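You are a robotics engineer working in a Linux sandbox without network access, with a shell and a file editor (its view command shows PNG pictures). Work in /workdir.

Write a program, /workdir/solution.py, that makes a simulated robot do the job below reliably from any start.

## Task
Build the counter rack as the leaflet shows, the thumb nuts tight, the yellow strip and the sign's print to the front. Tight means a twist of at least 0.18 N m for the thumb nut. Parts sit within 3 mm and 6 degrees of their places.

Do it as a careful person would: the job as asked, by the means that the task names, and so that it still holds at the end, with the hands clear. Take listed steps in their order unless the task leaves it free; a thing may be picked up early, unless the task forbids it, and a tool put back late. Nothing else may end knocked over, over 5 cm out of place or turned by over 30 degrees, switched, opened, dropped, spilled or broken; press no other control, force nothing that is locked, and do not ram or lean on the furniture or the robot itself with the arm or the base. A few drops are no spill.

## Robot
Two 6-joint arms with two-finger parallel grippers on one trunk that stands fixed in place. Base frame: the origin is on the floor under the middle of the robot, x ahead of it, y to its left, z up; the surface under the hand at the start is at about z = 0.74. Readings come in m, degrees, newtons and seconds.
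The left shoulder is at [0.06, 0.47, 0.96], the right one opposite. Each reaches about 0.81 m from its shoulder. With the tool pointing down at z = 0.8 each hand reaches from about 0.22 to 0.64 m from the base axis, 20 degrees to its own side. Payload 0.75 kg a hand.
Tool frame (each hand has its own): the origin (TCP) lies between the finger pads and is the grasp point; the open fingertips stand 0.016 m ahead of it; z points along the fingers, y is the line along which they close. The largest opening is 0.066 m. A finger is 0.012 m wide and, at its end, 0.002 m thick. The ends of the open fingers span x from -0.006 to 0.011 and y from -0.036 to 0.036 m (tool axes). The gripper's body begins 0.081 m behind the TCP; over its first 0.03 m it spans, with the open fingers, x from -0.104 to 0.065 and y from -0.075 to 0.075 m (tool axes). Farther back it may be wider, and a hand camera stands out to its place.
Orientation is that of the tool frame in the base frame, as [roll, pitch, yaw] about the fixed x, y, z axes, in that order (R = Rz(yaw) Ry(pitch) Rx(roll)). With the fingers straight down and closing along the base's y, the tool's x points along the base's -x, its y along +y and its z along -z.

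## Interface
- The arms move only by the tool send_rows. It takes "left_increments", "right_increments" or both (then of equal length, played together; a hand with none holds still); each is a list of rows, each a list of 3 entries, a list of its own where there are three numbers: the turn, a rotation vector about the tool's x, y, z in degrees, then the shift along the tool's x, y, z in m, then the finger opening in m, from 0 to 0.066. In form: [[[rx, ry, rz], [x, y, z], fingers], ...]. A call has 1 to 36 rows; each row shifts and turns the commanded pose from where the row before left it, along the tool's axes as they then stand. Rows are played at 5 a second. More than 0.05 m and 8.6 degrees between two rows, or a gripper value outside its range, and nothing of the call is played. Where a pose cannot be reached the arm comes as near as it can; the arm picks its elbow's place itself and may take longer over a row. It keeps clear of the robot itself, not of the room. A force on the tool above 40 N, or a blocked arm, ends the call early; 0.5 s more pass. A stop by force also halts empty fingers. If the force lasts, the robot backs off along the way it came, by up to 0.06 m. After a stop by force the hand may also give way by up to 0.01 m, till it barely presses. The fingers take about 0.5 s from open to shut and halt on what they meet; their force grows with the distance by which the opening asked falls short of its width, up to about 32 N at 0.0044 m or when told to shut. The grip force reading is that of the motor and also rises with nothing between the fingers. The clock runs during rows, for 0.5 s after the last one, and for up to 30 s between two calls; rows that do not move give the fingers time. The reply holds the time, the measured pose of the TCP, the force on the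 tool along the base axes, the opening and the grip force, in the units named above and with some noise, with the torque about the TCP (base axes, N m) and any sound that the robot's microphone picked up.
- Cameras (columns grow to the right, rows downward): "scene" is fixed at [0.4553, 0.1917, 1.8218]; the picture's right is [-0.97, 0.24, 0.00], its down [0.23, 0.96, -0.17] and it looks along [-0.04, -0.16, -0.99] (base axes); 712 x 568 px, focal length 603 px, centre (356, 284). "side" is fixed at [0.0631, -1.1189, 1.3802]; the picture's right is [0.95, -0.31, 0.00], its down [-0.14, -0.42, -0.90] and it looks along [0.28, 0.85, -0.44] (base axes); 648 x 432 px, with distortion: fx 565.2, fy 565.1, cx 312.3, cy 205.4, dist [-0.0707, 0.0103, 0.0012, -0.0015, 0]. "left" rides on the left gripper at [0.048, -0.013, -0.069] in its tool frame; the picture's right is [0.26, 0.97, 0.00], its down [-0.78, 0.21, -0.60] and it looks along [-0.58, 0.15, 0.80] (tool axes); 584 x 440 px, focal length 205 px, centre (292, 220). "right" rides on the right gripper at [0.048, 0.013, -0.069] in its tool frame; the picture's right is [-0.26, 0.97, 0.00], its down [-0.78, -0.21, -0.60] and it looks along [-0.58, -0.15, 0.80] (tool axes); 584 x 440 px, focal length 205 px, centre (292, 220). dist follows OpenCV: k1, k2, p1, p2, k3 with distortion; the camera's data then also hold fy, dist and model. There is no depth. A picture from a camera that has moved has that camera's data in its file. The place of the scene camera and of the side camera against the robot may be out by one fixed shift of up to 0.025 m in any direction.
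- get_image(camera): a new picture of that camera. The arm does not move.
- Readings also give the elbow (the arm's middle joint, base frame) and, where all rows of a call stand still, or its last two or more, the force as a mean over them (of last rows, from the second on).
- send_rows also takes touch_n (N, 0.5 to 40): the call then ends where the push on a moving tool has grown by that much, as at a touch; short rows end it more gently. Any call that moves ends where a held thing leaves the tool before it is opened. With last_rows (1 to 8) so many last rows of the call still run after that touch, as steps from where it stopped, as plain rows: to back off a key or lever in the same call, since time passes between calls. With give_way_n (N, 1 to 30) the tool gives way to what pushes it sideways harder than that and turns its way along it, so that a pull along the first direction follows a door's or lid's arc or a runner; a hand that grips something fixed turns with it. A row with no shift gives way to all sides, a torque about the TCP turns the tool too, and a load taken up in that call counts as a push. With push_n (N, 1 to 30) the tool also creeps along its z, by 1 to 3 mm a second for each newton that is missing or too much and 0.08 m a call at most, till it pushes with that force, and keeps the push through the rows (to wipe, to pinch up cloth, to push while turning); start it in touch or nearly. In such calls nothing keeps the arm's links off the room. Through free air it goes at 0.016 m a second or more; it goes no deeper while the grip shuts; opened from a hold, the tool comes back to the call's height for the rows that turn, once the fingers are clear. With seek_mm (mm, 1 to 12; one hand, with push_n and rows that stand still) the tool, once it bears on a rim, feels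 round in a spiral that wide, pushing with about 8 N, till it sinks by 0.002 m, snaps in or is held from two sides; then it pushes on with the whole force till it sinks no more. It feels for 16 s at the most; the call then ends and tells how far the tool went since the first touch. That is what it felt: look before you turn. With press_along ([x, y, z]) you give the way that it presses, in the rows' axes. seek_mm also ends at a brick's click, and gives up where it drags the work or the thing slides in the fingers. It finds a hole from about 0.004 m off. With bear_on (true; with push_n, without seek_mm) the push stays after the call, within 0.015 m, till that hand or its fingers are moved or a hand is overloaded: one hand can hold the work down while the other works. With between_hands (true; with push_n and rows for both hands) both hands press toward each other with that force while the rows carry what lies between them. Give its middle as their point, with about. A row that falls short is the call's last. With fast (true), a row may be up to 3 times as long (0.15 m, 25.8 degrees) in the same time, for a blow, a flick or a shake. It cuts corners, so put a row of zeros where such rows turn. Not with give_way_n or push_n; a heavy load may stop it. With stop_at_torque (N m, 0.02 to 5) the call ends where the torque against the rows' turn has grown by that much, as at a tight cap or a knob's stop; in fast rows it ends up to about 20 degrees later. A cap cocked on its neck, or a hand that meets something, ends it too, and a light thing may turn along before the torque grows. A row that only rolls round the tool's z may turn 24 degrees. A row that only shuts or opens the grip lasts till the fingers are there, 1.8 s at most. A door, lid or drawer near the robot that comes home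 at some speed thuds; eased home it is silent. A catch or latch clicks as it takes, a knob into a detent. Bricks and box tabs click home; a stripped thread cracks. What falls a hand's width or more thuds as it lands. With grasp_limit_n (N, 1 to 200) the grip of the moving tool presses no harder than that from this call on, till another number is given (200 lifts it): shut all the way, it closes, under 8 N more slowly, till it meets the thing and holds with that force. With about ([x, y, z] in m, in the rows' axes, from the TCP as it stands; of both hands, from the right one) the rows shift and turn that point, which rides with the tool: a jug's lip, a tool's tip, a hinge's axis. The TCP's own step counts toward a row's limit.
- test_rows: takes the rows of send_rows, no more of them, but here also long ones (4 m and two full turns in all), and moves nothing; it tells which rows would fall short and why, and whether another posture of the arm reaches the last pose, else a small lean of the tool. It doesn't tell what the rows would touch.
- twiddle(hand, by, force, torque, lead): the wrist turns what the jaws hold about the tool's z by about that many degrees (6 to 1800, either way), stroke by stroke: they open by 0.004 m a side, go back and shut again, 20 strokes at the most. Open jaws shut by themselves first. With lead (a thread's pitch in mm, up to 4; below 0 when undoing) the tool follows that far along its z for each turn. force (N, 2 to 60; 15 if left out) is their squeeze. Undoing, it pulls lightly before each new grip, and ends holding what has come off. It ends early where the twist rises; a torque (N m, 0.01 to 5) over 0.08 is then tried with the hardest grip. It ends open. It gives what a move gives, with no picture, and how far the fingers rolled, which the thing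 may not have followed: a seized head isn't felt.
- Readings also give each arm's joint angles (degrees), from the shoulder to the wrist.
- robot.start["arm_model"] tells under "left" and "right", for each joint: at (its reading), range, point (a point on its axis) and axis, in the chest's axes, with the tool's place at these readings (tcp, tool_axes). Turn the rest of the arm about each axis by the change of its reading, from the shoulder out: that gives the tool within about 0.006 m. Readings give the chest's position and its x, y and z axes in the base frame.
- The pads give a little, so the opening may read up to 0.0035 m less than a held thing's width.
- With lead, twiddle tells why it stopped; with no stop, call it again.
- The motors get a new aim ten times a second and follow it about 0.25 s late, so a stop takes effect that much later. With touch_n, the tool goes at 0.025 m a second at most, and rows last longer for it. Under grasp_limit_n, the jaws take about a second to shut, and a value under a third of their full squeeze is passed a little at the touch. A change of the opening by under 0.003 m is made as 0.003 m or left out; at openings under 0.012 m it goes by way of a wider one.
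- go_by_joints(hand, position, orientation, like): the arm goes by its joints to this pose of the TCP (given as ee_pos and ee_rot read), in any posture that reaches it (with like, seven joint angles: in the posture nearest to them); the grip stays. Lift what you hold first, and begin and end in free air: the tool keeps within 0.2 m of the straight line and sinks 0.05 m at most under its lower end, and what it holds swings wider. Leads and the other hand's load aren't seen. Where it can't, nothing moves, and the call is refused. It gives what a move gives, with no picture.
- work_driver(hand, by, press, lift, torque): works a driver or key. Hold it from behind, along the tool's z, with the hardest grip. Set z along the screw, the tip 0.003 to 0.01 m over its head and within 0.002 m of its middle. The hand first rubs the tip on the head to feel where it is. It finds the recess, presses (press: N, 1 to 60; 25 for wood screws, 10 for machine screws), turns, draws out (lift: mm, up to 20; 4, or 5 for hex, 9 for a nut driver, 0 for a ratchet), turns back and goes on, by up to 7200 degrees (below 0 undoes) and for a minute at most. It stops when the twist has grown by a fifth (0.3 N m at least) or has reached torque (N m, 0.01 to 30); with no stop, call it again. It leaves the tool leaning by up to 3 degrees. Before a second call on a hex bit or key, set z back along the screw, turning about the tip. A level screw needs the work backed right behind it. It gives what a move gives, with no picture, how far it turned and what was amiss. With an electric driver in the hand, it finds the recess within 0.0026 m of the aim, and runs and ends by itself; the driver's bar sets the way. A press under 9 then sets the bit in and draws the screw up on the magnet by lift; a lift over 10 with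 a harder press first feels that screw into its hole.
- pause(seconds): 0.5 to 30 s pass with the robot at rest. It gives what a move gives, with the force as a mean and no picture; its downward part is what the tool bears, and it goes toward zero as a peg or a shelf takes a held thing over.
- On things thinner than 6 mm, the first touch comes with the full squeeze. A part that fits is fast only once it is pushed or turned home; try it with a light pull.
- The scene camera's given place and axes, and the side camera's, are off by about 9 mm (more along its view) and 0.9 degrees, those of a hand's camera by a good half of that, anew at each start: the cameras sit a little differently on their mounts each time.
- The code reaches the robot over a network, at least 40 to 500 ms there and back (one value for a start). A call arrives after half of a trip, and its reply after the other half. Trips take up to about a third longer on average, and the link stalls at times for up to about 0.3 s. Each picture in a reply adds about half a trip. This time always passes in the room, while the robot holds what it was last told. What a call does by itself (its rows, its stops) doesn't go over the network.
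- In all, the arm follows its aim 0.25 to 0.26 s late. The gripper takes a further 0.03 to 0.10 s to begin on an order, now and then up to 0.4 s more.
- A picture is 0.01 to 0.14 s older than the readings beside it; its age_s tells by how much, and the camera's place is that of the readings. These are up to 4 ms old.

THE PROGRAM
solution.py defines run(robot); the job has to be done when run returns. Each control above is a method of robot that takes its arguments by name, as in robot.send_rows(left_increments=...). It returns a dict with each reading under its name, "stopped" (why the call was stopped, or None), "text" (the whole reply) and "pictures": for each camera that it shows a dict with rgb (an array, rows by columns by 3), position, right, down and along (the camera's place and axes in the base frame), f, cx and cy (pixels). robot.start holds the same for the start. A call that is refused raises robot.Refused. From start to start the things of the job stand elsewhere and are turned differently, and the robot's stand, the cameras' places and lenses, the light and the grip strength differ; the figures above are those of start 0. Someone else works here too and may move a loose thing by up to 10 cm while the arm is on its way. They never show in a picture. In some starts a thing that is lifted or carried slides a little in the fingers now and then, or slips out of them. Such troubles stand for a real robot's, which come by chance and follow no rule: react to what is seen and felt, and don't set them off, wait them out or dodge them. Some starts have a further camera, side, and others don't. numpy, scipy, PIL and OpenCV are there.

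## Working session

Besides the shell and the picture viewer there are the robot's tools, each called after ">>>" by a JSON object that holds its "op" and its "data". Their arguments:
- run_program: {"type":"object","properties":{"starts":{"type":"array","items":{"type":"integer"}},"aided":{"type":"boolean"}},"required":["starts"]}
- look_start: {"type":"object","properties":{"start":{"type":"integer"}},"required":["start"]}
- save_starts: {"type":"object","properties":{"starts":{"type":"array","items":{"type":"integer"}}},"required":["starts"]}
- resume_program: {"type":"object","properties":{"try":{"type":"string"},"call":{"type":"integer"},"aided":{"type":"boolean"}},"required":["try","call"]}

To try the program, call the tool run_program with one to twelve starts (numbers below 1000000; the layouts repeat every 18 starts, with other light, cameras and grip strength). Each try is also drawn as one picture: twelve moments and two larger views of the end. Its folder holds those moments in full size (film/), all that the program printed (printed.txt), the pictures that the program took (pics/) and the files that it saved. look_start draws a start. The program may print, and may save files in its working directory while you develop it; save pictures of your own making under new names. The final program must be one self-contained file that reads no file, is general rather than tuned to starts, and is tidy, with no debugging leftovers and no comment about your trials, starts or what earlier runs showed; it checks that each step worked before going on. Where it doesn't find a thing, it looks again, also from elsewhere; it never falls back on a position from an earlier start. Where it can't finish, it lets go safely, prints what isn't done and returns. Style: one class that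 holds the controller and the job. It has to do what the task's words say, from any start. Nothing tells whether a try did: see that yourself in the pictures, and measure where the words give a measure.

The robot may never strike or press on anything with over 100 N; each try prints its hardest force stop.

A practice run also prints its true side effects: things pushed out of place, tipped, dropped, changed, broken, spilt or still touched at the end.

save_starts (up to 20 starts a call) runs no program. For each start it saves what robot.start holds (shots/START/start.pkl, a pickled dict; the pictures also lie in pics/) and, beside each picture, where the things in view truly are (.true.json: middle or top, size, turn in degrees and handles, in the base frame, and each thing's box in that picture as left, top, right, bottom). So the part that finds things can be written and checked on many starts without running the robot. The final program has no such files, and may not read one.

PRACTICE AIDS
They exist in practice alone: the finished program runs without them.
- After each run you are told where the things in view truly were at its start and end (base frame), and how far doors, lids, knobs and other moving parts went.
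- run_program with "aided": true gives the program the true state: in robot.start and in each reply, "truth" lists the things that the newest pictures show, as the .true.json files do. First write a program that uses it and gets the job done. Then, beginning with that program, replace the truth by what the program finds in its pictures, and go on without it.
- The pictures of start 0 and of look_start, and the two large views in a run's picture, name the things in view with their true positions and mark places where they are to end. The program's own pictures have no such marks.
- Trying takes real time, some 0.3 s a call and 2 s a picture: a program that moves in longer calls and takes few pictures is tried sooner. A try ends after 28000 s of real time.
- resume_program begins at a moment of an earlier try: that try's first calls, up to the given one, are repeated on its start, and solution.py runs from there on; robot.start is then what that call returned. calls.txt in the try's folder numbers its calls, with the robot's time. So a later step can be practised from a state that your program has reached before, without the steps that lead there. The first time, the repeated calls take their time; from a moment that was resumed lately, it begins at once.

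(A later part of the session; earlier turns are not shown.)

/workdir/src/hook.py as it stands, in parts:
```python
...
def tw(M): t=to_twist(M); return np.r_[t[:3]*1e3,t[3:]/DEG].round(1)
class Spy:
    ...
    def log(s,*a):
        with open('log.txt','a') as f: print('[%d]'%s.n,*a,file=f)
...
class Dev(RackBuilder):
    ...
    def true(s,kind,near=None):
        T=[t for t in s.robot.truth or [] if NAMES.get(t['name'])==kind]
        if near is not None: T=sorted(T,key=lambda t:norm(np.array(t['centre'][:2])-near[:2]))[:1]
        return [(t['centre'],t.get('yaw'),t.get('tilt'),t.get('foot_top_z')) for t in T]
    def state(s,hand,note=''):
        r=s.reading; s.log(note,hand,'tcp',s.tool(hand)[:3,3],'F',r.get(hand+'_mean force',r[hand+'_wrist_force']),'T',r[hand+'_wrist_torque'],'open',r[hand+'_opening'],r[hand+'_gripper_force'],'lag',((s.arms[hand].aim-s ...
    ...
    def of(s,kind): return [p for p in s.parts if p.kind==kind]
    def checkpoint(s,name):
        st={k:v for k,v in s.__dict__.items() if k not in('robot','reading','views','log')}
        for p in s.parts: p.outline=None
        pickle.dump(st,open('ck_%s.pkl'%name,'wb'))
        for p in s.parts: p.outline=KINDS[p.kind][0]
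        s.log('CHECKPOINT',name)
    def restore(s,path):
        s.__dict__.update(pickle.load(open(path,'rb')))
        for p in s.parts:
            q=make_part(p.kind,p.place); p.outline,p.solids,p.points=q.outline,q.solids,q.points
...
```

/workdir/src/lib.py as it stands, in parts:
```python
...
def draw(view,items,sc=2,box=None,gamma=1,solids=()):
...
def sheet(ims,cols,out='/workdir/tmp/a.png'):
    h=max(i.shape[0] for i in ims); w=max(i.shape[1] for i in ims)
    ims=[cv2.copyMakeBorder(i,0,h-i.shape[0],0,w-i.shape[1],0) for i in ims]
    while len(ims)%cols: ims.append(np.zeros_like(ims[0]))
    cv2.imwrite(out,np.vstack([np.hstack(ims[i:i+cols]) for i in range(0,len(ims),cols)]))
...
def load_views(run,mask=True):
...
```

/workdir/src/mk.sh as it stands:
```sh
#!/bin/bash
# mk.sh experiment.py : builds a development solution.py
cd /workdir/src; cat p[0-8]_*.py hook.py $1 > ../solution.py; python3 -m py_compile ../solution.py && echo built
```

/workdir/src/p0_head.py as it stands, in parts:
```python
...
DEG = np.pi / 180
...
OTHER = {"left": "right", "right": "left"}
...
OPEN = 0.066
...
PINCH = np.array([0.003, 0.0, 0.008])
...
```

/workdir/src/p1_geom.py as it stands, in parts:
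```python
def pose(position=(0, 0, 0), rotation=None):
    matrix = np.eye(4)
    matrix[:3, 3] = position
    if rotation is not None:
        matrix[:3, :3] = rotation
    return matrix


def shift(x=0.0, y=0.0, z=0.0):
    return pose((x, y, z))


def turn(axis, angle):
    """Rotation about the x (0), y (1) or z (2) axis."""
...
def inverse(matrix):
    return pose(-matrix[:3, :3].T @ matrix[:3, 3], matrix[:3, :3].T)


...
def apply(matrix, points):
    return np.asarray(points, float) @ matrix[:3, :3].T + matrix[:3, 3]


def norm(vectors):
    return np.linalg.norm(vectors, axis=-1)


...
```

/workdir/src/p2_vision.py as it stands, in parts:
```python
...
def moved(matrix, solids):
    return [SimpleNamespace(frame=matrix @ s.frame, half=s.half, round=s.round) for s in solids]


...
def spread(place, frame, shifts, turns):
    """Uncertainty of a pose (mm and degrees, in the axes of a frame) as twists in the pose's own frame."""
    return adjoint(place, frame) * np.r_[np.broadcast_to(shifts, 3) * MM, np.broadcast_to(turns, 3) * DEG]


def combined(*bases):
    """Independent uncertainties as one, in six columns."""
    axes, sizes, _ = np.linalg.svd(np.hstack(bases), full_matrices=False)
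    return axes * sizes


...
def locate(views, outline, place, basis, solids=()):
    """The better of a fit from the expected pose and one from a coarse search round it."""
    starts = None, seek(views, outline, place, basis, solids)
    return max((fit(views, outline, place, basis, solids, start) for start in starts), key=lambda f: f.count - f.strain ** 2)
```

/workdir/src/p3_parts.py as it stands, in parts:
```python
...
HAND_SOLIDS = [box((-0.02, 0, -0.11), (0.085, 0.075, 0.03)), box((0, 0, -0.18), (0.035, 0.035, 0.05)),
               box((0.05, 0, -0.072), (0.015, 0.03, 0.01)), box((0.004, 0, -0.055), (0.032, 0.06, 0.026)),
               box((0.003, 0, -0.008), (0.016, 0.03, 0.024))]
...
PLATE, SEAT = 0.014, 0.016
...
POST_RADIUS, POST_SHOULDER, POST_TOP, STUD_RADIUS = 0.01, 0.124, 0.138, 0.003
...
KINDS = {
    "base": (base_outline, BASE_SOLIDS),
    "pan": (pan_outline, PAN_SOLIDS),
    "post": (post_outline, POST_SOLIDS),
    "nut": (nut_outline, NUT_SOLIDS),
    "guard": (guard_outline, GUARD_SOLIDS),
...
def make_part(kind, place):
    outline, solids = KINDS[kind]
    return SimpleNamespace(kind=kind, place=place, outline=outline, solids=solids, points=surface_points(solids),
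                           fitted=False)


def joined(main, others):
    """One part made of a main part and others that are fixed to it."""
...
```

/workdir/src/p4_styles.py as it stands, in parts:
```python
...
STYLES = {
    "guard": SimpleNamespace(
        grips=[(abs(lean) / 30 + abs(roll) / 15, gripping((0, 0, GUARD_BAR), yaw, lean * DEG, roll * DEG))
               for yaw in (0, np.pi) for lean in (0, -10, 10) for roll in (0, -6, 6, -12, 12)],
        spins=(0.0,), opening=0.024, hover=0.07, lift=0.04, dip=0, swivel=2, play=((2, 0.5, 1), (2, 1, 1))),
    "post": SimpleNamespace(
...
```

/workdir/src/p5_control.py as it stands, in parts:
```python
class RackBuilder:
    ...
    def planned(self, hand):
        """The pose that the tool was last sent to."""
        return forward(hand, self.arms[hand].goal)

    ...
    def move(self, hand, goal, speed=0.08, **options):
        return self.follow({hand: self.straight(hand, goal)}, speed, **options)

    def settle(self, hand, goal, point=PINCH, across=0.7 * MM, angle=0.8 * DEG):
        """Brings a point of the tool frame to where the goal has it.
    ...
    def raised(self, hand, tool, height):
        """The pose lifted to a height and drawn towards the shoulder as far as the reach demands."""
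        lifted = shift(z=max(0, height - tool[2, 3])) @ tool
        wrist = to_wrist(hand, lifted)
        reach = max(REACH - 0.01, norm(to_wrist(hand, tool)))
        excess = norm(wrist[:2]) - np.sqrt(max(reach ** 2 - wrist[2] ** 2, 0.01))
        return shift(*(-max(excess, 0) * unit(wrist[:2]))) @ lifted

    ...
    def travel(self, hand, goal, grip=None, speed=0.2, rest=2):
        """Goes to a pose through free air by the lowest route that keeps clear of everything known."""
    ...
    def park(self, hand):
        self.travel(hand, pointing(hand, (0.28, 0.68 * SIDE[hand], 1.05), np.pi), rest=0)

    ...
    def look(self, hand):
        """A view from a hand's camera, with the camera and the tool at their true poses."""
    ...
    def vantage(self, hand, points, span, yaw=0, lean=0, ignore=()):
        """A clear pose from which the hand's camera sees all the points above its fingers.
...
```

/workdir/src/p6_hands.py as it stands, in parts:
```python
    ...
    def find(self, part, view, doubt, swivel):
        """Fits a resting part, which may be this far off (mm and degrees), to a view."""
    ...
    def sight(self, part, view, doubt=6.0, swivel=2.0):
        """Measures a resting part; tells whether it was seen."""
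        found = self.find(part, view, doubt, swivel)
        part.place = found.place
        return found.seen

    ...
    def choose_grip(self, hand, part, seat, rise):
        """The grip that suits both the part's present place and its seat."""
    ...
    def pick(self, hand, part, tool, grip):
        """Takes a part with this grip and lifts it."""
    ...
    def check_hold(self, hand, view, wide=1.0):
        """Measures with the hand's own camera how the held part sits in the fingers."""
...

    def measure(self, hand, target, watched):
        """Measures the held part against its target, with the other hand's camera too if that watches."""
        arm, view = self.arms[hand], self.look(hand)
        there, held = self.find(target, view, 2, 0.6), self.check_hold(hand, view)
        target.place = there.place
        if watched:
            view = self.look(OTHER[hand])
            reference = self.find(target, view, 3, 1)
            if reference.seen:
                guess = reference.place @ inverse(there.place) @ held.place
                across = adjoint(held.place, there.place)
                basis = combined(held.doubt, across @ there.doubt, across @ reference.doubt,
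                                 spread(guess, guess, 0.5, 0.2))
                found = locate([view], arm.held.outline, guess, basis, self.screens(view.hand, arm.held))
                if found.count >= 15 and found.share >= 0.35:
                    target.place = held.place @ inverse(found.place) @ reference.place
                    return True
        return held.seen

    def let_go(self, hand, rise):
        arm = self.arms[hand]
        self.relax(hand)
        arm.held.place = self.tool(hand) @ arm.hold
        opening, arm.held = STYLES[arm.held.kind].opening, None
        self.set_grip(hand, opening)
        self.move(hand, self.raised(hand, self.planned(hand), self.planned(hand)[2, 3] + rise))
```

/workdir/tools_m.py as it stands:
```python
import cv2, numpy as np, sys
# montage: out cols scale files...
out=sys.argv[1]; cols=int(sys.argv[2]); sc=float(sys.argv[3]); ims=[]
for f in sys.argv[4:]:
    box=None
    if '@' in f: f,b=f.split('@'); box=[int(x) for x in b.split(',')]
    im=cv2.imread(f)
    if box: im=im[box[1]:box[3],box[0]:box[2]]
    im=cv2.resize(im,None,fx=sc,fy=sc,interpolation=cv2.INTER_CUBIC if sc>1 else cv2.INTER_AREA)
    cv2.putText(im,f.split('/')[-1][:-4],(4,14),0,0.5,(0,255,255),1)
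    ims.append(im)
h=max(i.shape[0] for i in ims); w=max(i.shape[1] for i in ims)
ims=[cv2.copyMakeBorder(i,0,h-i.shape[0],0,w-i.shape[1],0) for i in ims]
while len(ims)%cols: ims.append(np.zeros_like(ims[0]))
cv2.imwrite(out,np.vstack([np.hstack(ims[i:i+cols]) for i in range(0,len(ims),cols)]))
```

View /workdir/tmp/a.png

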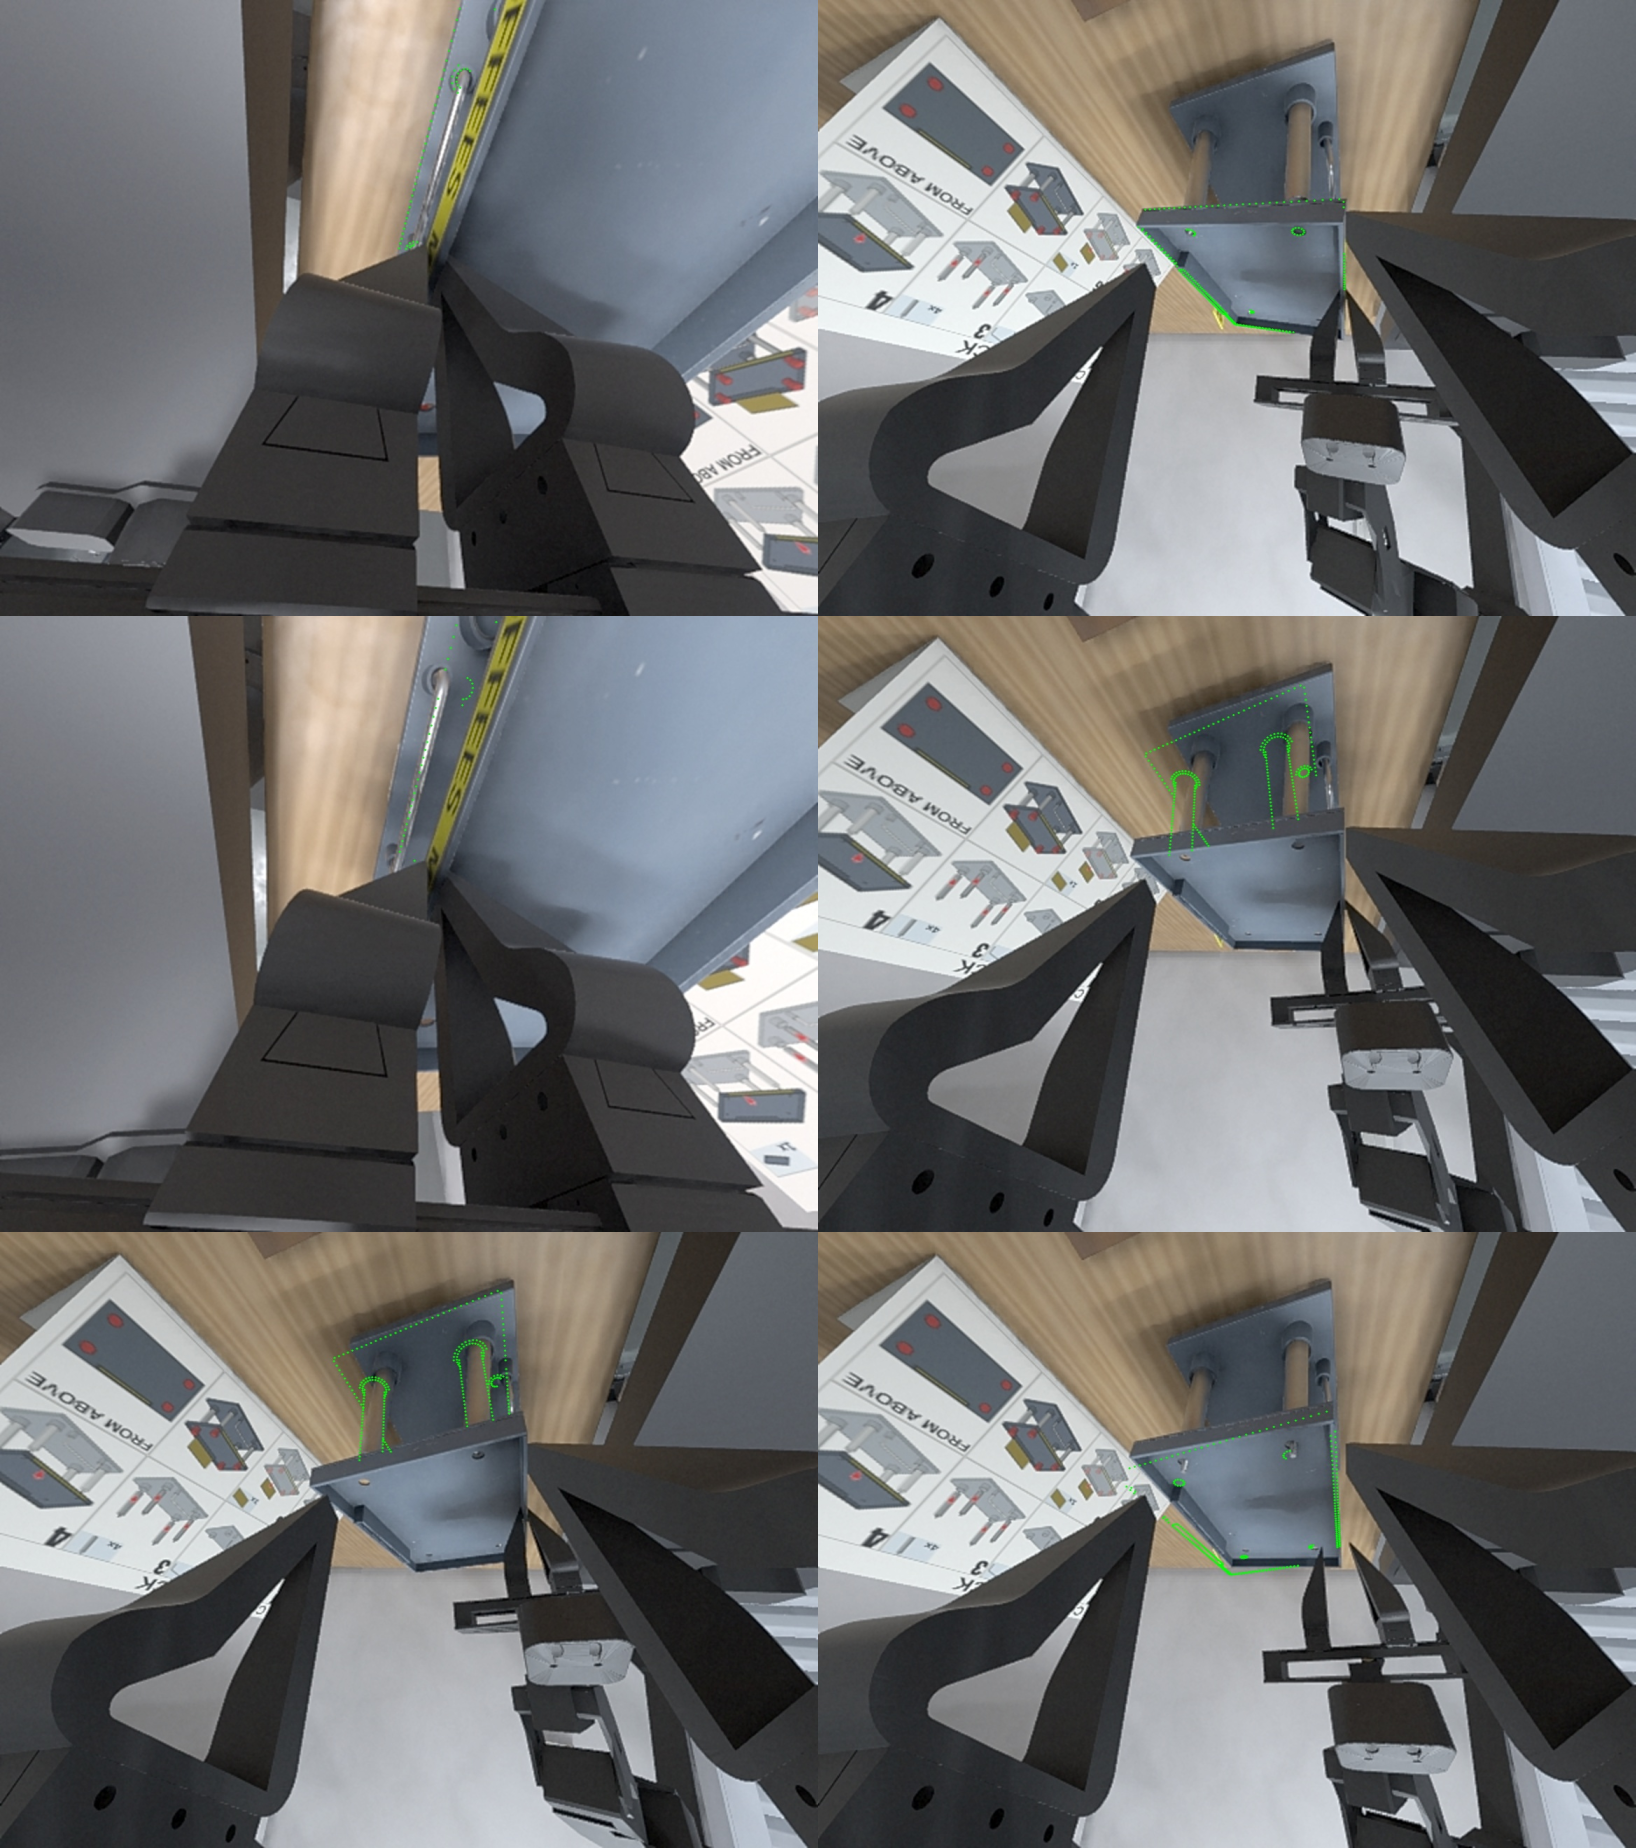

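```bash
cd /workdir/src; python3 - <<'E'
s=open('p6_hands.py').read()
a=s.index('    def measure(self'); b=s.index('    def let_go')
s=s[:a]+'''    def watch(self, hand, target, doubt):
        """Measures with the other hand's camera where the held part is against its target."""
        arm, view = self.arms[hand], self.look(OTHER[hand])
        own = target.place
        target.place = target.watched
        reference = self.find(target, view, 1.5, 0.5)
        target.place, target.watched = own, reference.place
        change = reference.place @ inverse(own)
        guess = change @ self.tool(hand) @ arm.hold
        basis = combined(doubt, spread(guess, guess, 1.5, 0.4))
        screens = moved(change, self.screens(view.hand, arm.held))
        found = locate([view], arm.held.outline, guess, basis, screens)
        found.seen = reference.seen and found.count >= 15 and found.share >= 0.4
        if found.seen:
            arm.hold = inverse(change @ self.tool(hand)) @ found.place
        return found

'''+s[b:]
open('p6_hands.py','w').write(s)
E
cat > x5.py <<'E'
def experiment(s):
    s.restore('/workdir/runs/009_start4/ck_posts.pkl'); base=s.of('base')[0]
    for p in s.of('post')+s.of('guard'): p.place=shift(z=.002)@p.place
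    h='left'; a=s.arms[h]; part=s.of('pan')[0]; s.tag='pan'; STYLES['pan'].dip=.003
    KINDS['hand']=(None,HAND_SOLIDS); entry=.014
    local=shift(z=SEAT+POST_SHOULDER)
    tool,seat,grip=s.choose_grip(h,part,base.place@local,entry+.012)
    ghost=make_part('hand',shift(z=.02)@seat@grip); s.parts.append(ghost)
    s.travel('right',s.vantage('right',apply(base.place,[(.125,.08,.016),(.125,-.08,.016),(.125,.08,.19),(.125,-.08,.19),(-.125,.08,.18)]),.2,0,32),OPEN); s.parts.remove(ghost)
    v=s.look('right'); own=base.place.copy(); s.sight(base,v,4,1); ch=base.place@inverse(own); studs=[]
    for p in s.of('post'):
        p.place=ch@p.place; f=locate([v],p.outline,p.place,spread(p.place,p.place,(1,1,.2),(.7,.7,0)),s.screens('right',p)); p.place=f.place
        studs.append(apply(inverse(base.place)@p.place,(0,0,POST_TOP))); s.log('stud',studs[-1]*1e3)
    target=joined(base,s.of('post')); target.watched=base.place
    s.pick(h,part,tool,grip); s.state(h,'lifted'); s.log('true',s.true('pan'))
    a.hold=pose(PINCH)@turn(0,-8*DEG*np.sign(a.hold[1,3]))@pose(-PINCH)@a.hold if False else a.hold
    f=s.check_hold(h,s.look(h),1.5)
    at=lambda z:target.place@local@shift(z=z)@inverse(a.hold)
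    play=lambda w:w*spread(s.tool(h)@a.hold,s.tool(h)@pose(PINCH),*STYLES['pan'].play)
    rel=lambda:tw(inverse(target.place@local)@s.tool(h)@a.hold)
    s.travel(h,s.raised(h,at(entry+.025),at(entry+.03)[2,3])); s.watch(h,target,play(1.5)); s.log('rel',rel())
    for attempt in range(3):
        for k in range(4):
            s.move(h,at(entry+.005)); s.settle(h,at(entry+.005),a.hold[:3,3],angle=.4*DEG); s.watch(h,target,play(.5)); r=rel(); s.log('hover rel',r,s.true('pan'))
            if norm(r[:2])+abs(r[5])*1.8<1.2: break
        s.move(h,shift(z=-.005-entry-.001)@s.planned(h),0.03,rest=2); s.state(h,'down'); s.watch(h,target,play(1)); r=rel(); s.log('rel',r,s.true('pan'))
        if r[2]<3 and norm(r[3:5])<2: break
        s.move(h,shift(z=.03)@s.planned(h)); s.watch(h,target,play(1))
    else: raise RuntimeError('not in')
    s.let_go(h,.04); part.place=target.watched@local
    s.sight(part,s.look('right'),2,1); s.log(tw(inverse(target.watched)@part.place),s.true('pan'),s.true('post'))
    s.park('left'); s.park('right'); s.checkpoint('pan')
E
./mk.sh x5.py
```

```text
built
```

>>> {"op": "resume_program", "data": {"try": "009_start4", "call": 172, "aided": true}}

```text
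start 4: the program ran to its end; ended at 401 s after 46 calls; force stops 1, the hardest at 47 N; side effects: cr pan is still touched; picture: runs/012_start4/film.png
truly, at the start (base frame, m): rack base middle [0.355, 0.11, 0.759], turned -88.0 degrees; top pan middle [0.331, 0.383, 0.751], turned -93.0 degrees; rack post middle [0.433, -0.121, 0.819], turned -90.0 degrees; rack post middle [0.433, -0.177, 0.819], turned -90.0 degrees; rack post middle [0.433, -0.233, 0.819], turned -90.0 degrees; rack post middle [0.433, -0.289, 0.819], turned -90.0 degrees; wire guard middle [0.488, 0.434, 0.779], turned -100.0 degrees; price sign middle [0.54, 0.425, 0.787], turned -100.0 degrees; thumb nut middle [0.357, -0.111, 0.765], turned 81.0 degrees; thumb nut middle [0.365, -0.184, 0.765], turned 111.0 degrees; thumb nut middle [0.348, -0.233, 0.765], turned 90.0 degrees; thumb nut middle [0.348, -0.289, 0.765], turned 90.0 degrees; post board middle [0.388, -0.205, 0.752], turned -90.0 degrees; sign board middle [0.513, 0.43, 0.757], turned -100.0 degrees; counter rack leaflet middle [0.698, 0.08, 0.873], turned -90.0 degrees
truly, at the end (base frame, m): rack base middle [0.353, 0.111, 0.759], turned -88.0 degrees; top pan middle [0.345, 0.104, 0.924], turned -90.0 degrees; rack post middle [0.398, 0.207, 0.825], turned 30.0 degrees; rack post middle [0.302, 0.204, 0.825], turned 87.0 degrees; rack post middle [0.405, 0.018, 0.825], turned -97.0 degrees; rack post middle [0.309, 0.015, 0.825], turned -61.0 degrees; wire guard middle [0.284, 0.108, 0.785], turned -88.0 degrees; price sign middle [0.541, 0.424, 0.787], turned -101.0 degrees; thumb nut middle [0.357, -0.111, 0.765], turned 81.0 degrees; thumb nut middle [0.365, -0.184, 0.765], turned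 111.0 degrees; thumb nut middle [0.348, -0.233, 0.765], turned 90.0 degrees; thumb nut middle [0.347, -0.289, 0.765], turned 90.0 degrees; post board middle [0.388, -0.205, 0.752], turned -90.0 degrees; counter rack leaflet middle [0.698, 0.08, 0.873], turned -90.0 degrees
Traceback (most recent call last):
  File "solution.py", line 1182, in run
    try: experiment(d)
         ~~~~~~~~~~^^^
  File "solution.py", line 1229, in experiment
    else: raise RuntimeError('not in')
          ^^^^^^^^^^^^^^^^^^^^^^^^^^^^
RuntimeError: not in

real 128 cpu 15 calls 46
```

```bash
cd /workdir/runs/012_start4; cut -c1-200 log.txt | head -70; ls v*
```

```text
[2]   fit right base 197 0.73 strain 2.0 [ 5.  -4.4 -3.5 -0.2 -0.4  0.2] sd [0.4 0.4 0.5]
[2]   fit right post 52 0.6 strain 1.8 [ 0.7 -1.3 -0.1  0.3  0.6  0. ] sd [0.9 0.6 0.2]
[2] stud [-92.2422  47.4608 154.3242]
[2]   fit right post 59 0.69 strain 0.2 [-0.1 -0.1 -0.   0.  -0.   0. ] sd [1.  0.5 0.2]
[2] stud [-95.5099 -46.8585 154.0178]
[2]   fit right post 58 0.68 strain 0.8 [ 0.2  0.2 -0.1  0.3  0.4 -0. ] sd [0.8 0.5 0.2]
[2] stud [ 95.2233  46.6045 154.6191]
[2]   fit right post 58 0.68 strain 0.8 [-0.7  0.3 -0.  -0.  -0.1  0. ] sd [0.9 0.4 0.2]
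[2] stud [ 94.2277 -47.1455 153.9703]
[4]   fit left pan 137 0.87 strain 3.2 [ 2.7  0.1 -3.6 -0.9 -0.1  0.2] sd [0.3 0.1 0.2]
[6] settle left True 1 [-2.1 -2.  -0.9] -> [-0.8 -0.2 -0.7] [-0.4 -0.1  0.3]
[7] STOP send_rows stopped in row 5 (left hand): the force on the tool passed its limit at 47 N (the readings are from after the stop); the commanded pose is now the measured one
[9] lifted left tcp [0.2485 0.3825 0.8064] F [0.2, 0.5, -13.0] T [-0.12, 0.1, 0.01] open 0.0039 27.0 lag [ 0.2 -1.6 -1.1 -0.1 -0.3  0.7]
[9] true [([0.328, 0.384, 0.782], -93.0, 9, [0.758, 0.806])]
[10]   fit left pan 13 0.81 strain 1.5 [ 0.6  3.8 12.8  9.1  0.1 -0.5] sd [3.2 0.3 6.7]
[13]   fit right outline 290 0.61 strain 2.0 [ 1.4 -0.2  0.4 -0.1 -0.5 -0.3] sd [0.4 0.3 0.4]
[13]   fit right pan 86 0.41 strain 4.1 [  4.8   2.8 -17.2 -10.8   0.3   2.5] sd [2.1 1.7 0.8]
[13] rel [  4.2   1.9  21.6 -11.2   1.    2.3]
[16] settle left True 2 [-1.3  1.4 -3.9] -> [ 0.  -0.  -2.3] [ 0.   0.1 -0. ]
[17]   fit right outline 237 0.67 strain 1.6 [-1.2  0.5 -1.   0.3  0.1  0.1] sd [0.4 0.3 0.4]
[17]   fit right pan 162 0.69 strain 4.2 [-3.4 -4.3 -1.4  1.   0.6 -0.9] sd [0.9 0.6 0.6]
[17] hover rel [-3.4 -4.2 15.3  1.   0.6 -0.9] [([0.343, 0.112, 0.907], -91.0, 3, [0.892, 0.923])]
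[21] settle left True 3 [-0.7 -0.5 -1.1] -> [-1.  -0.3  0.1] [-0.   0.2 -0.1]
[22]   fit right outline 261 0.72 strain 0.3 [ 0.   0.1 -0.   0.   0.1  0. ] sd [0.4 0.3 0.4]
[22]   fit right pan 143 0.62 strain 2.7 [-1.9  2.9 -4.2 -2.1  0.2  0.3] sd [1.  0.8 0.6]
[22] hover rel [-1.7  1.9 14.9 -2.3  0.2  0.2] [([0.347, 0.108, 0.908], -90.0, 1, [0.895, 0.92])]
[24] settle left True 1 [-0.9  0.1 -0.2] -> [ 0.1  0.1 -0.5] [-0.4  0.1  0.2]
[25]   fit right outline 255 0.7 strain 0.1 [-0.1 -0.1  0.  -0.   0.   0. ] sd [0.4 0.3 0.4]
[25]   fit right pan 156 0.66 strain 1.2 [-1.5 -0.2 -0.9  0.1  0.  -0.3] sd [0.9 0.7 0.5]
[25] hover rel [-1.6 -0.1 17.6 -0.  -0.3 -0.1] [([0.344, 0.107, 0.911], -90.0, 2, [0.896, 0.926])]
[27] settle left True 1 [-1.  -0.3  1.8] -> [ 0.7 -0.2  0.2] [-0.1  0.1  0.2]
[28]   fit right outline 260 0.72 strain 0.2 [ 0.1 -0.   0.1 -0.  -0.  -0. ] sd [0.4 0.3 0.4]
[28]   fit right pan 160 0.68 strain 0.8 [-0.2  1.  -1.  -0.1  0.1  0.2] sd [0.8 0.7 0.5]
[28] hover rel [ 0.   1.7 18.2 -0.2 -0.   0.3] [([0.345, 0.105, 0.912], -90.0, 2, [0.897, 0.927])]
[29] down left tcp [0.2609 0.0982 0.9115] F [0.44, -1.21, 9.02] T [0.43, 0.09, 0.04] open 0.0028 27.2 lag [-0.1  0.1  0.4  0.1 -0.4 -0.3]
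[30]   fit right outline 204 0.61 strain 0.5 [-0.4  0.2 -0.4 -0.   0.   0.2] sd [0.4 0.3 0.5]
[30]   fit right pan 132 0.63 strain 2.8 [-2.7  0.8 14.7  9.6  2.2  0.7] sd [1.  1.4 0.8]
[30] rel [ 0.6  4.4 20.8 10.3  1.4  0.6] [([0.345, 0.103, 0.914], -90.0, 13, [0.885, 0.943])]
[32]   fit right outline 289 0.64 strain 0.7 [ 0.6 -0.3  0.6 -0.  -0.  -0.2] sd [0.4 0.3 0.4]
[32]   fit right pan 148 0.62 strain 2.7 [  2.3  -3.5 -19.6 -12.3  -0.4  -1.1] sd [1.  0.9 0.6]
[35] settle left True 2 [-0.6 -0.6 -1.1] -> [ 0.6 -0.3  1.2] [ 0.1 -0.1  0.1]
[36]   fit right outline 245 0.67 strain 0.1 [ 0.1  0.  -0.  -0.  -0.  -0. ] sd [0.4 0.3 0.4]
[36]   fit right pan 152 0.64 strain 1.0 [-0.7 -1.3 -0.3  0.  -0.  -0.1] sd [1.  0.7 0.6]
[36] hover rel [-0.4 -0.7 19.9  0.1  0.1 -0. ] [([0.342, 0.104, 0.914], -90.0, 1, [0.9, 0.929])]
[37] down left tcp [0.256  0.0989 0.9101] F [0.93, -2.17, 5.21] T [0.36, 0.21, 0.09] open 0.0028 26.8 lag [-0.  -0.4  0.2  0.2 -0.4 -0.1]
[38]   fit right outline 200 0.61 strain 0.9 [-0.5  0.1 -0.2 -0.1  0.2  0.2] sd [0.4 0.3 0.5]
[38]   fit right pan 137 0.64 strain 4.5 [-2.3 -1.6 17.3 12.   1.4  0.7] sd [1.1 1.4 0.8]
[38] rel [-0.8 -1.9 20.3 12.6  1.3  0.2] [([0.34, 0.103, 0.914], -90.0, 14, [0.883, 0.945])]
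[40]   fit right outline 285 0.63 strain 0.8 [ 0.4 -0.2  0.2  0.1 -0.1 -0.2] sd [0.4 0.3 0.4]
[40]   fit right pan 151 0.63 strain 2.9 [  2.8  -2.2 -16.6 -11.6  -0.2  -0.5] sd [0.9 0.8 0.5]
[41] settle left True 0 [ 0.3 -0.4  0.1] -> [ 0.3 -0.4  0.1] [0.2 0.  0. ]
[42]   fit right outline 252 0.7 strain 0.2 [-0.2  0.  -0.2  0.  -0.1  0. ] sd [0.4 0.3 0.4]
[42]   fit right pan 163 0.68 strain 0.4 [-0.2  0.2 -0.2  0.1  0.  -0.2] sd [0.8 0.7 0.5]
[42] hover rel [ 0.3  0.5 19.   0.1  0.2 -0.2] [([0.344, 0.104, 0.913], -90.0, 1, [0.899, 0.927])]
[43] down left tcp [0.2596 0.1    0.9116] F [0.82, -1.82, 6.01] T [0.4, 0.17, 0.08] open 0.0028 26.9 lag [-0.  -0.2  0.1  0.4 -0.3 -0.5]
[44]   fit right outline 219 0.66 strain 0.6 [-0.3  0.4 -0.7 -0.1  0.   0.1] sd [0.4 0.3 0.5]
[44]   fit right pan 124 0.58 strain 2.8 [-4.   2.4 17.4 10.8  2.1  1.6] sd [1.2 1.5 0.9]
[44] rel [-2.5  5.5 21.7 11.5  1.7  1. ] [([0.343, 0.104, 0.915], -90.0, 14, [0.884, 0.946])]
[46]   fit right outline 309 0.63 strain 0.6 [ 0.3 -0.4  0.6  0.1 -0.  -0.1] sd [0.3 0.3 0.4]
[46]   fit right pan 155 0.65 strain 2.5 [  3.4  -4.9 -18.6 -10.8  -0.5  -1.6] sd [1.1 0.9 0.6]
v002_base.jpg
v002_post.jpg
v004_pan.jpg
v010_pan.jpg
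v013_outline.jpg
v013_pan.jpg
v017_outline.jpg
v017_pan.jpg
v022_outline.jpg
v022_pan.jpg
v025_outline.jpg
v025_pan.jpg
v028_outline.jpg
v028_pan.jpg
v030_outline.jpg
v030_pan.jpg
v032_outline.jpg
v032_pan.jpg
v036_outline.jpg
v036_pan.jpg
v038_outline.jpg
v038_pan.jpg
v040_outline.jpg
v040_pan.jpg
v042_outline.jpg
v042_pan.jpg
v044_outline.jpg
v044_pan.jpg
v046_outline.jpg
v046_pan.jpg
views.pkl
```

```bash
cd /workdir/runs/012_start4; python3 ../../tools_m.py /workdir/tmp/a.png 2 1.3 v002_base.jpg@300,0,900,600 v042_outline.jpg@300,0,900,600 v042_pan.jpg@300,0,900,600 v044_pan.jpg@300,0,900,600
```

```text
(no output)
```

View /workdir/tmp/a.png

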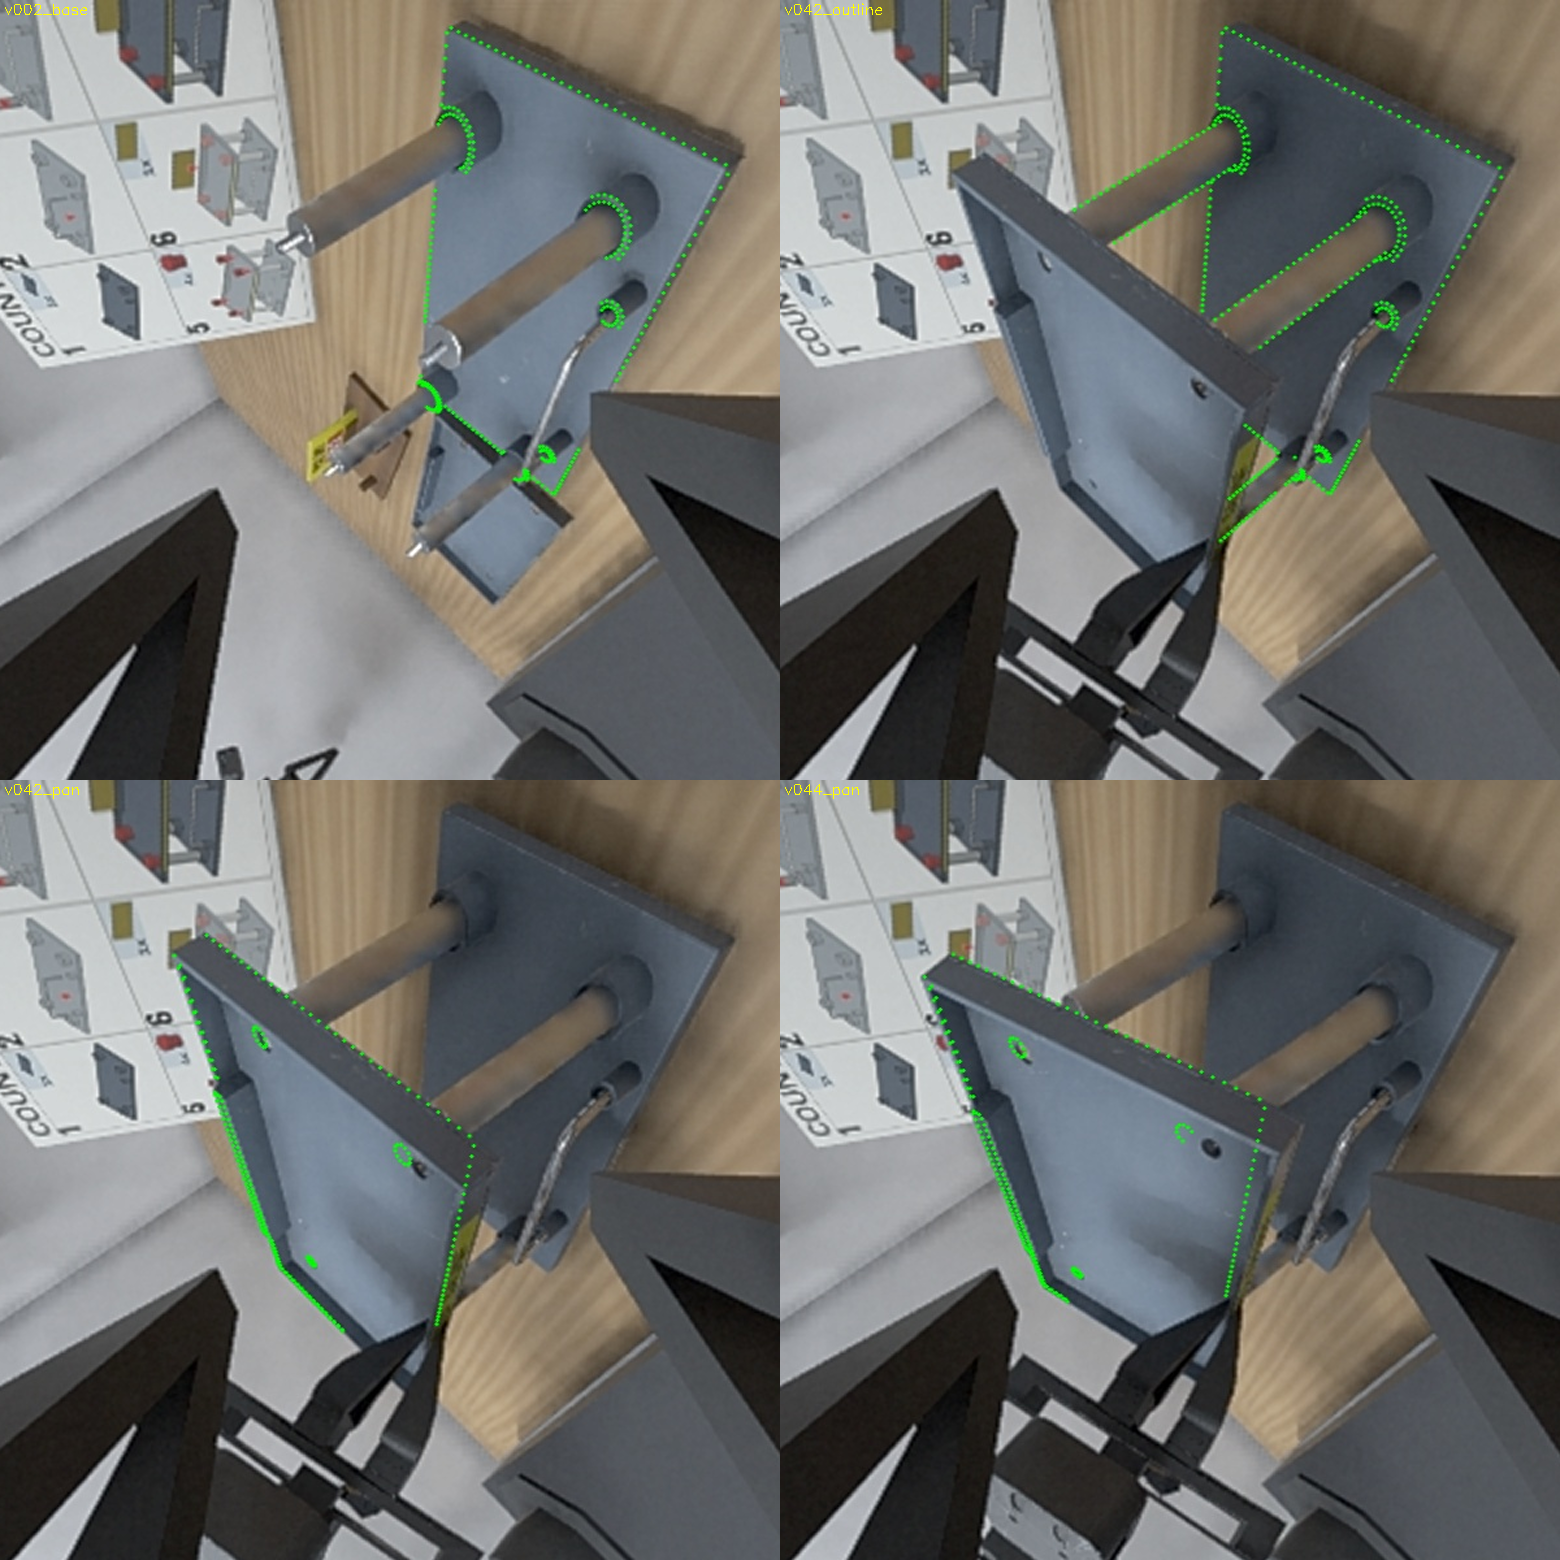

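```bash
cd /workdir/runs; ls 012_start4/pics | head -30 | tr '\n' ' '; python3 - <<'E'
import sys; sys.path.insert(0,'/workdir/src')
from lib import *
V=load_views('012_start4'); W=load_views('011_start4')
print([(v.n,v.hand) for v in V]); print([(v.n,v.hand) for v in W])
g={v.n:v for v in V}; w={v.n:v for v in W}
sheet([draw(g[4],[],2,(100,0,500,330),.7),draw(g[10],[],2,(184,0,584,330),.7),draw(g[13],[],3,(150,30,417,250),.7),draw(w[17],[],4,(200,110,400,275),.7)],2)
E
```

```text
209_right.json 209_right.png 211_left.json 211_left.png 218_left.json 218_left.png 221_right.json 221_right.png 226_right.json 226_right.png 231_right.json 231_right.png 234_right.json 234_right.png 238_right.json 238_right.png 240_right.json 240_right.png 242_right.json 242_right.png 246_right.json 246_right.png 248_right.json 248_right.png 251_right.json 251_right.png 253_right.json 253_right.png 255_right.json 255_right.png [(2, 'right'), (4, 'left'), (10, 'left'), (13, 'right'), (17, 'right'), (22, 'right'), (25, 'right'), (28, 'right'), (30, 'right'), (32, 'right'), (36, 'right'), (38, 'right'), (40, 'right'), (42, 'right'), (44, 'right'), (46, 'right')]
[(2, 'left'), (9, 'left'), (11, 'left'), (16, 'left'), (17, 'right'), (21, 'left'), (22, 'right'), (24, 'left'), (25, 'right'), (30, 'right')]
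```

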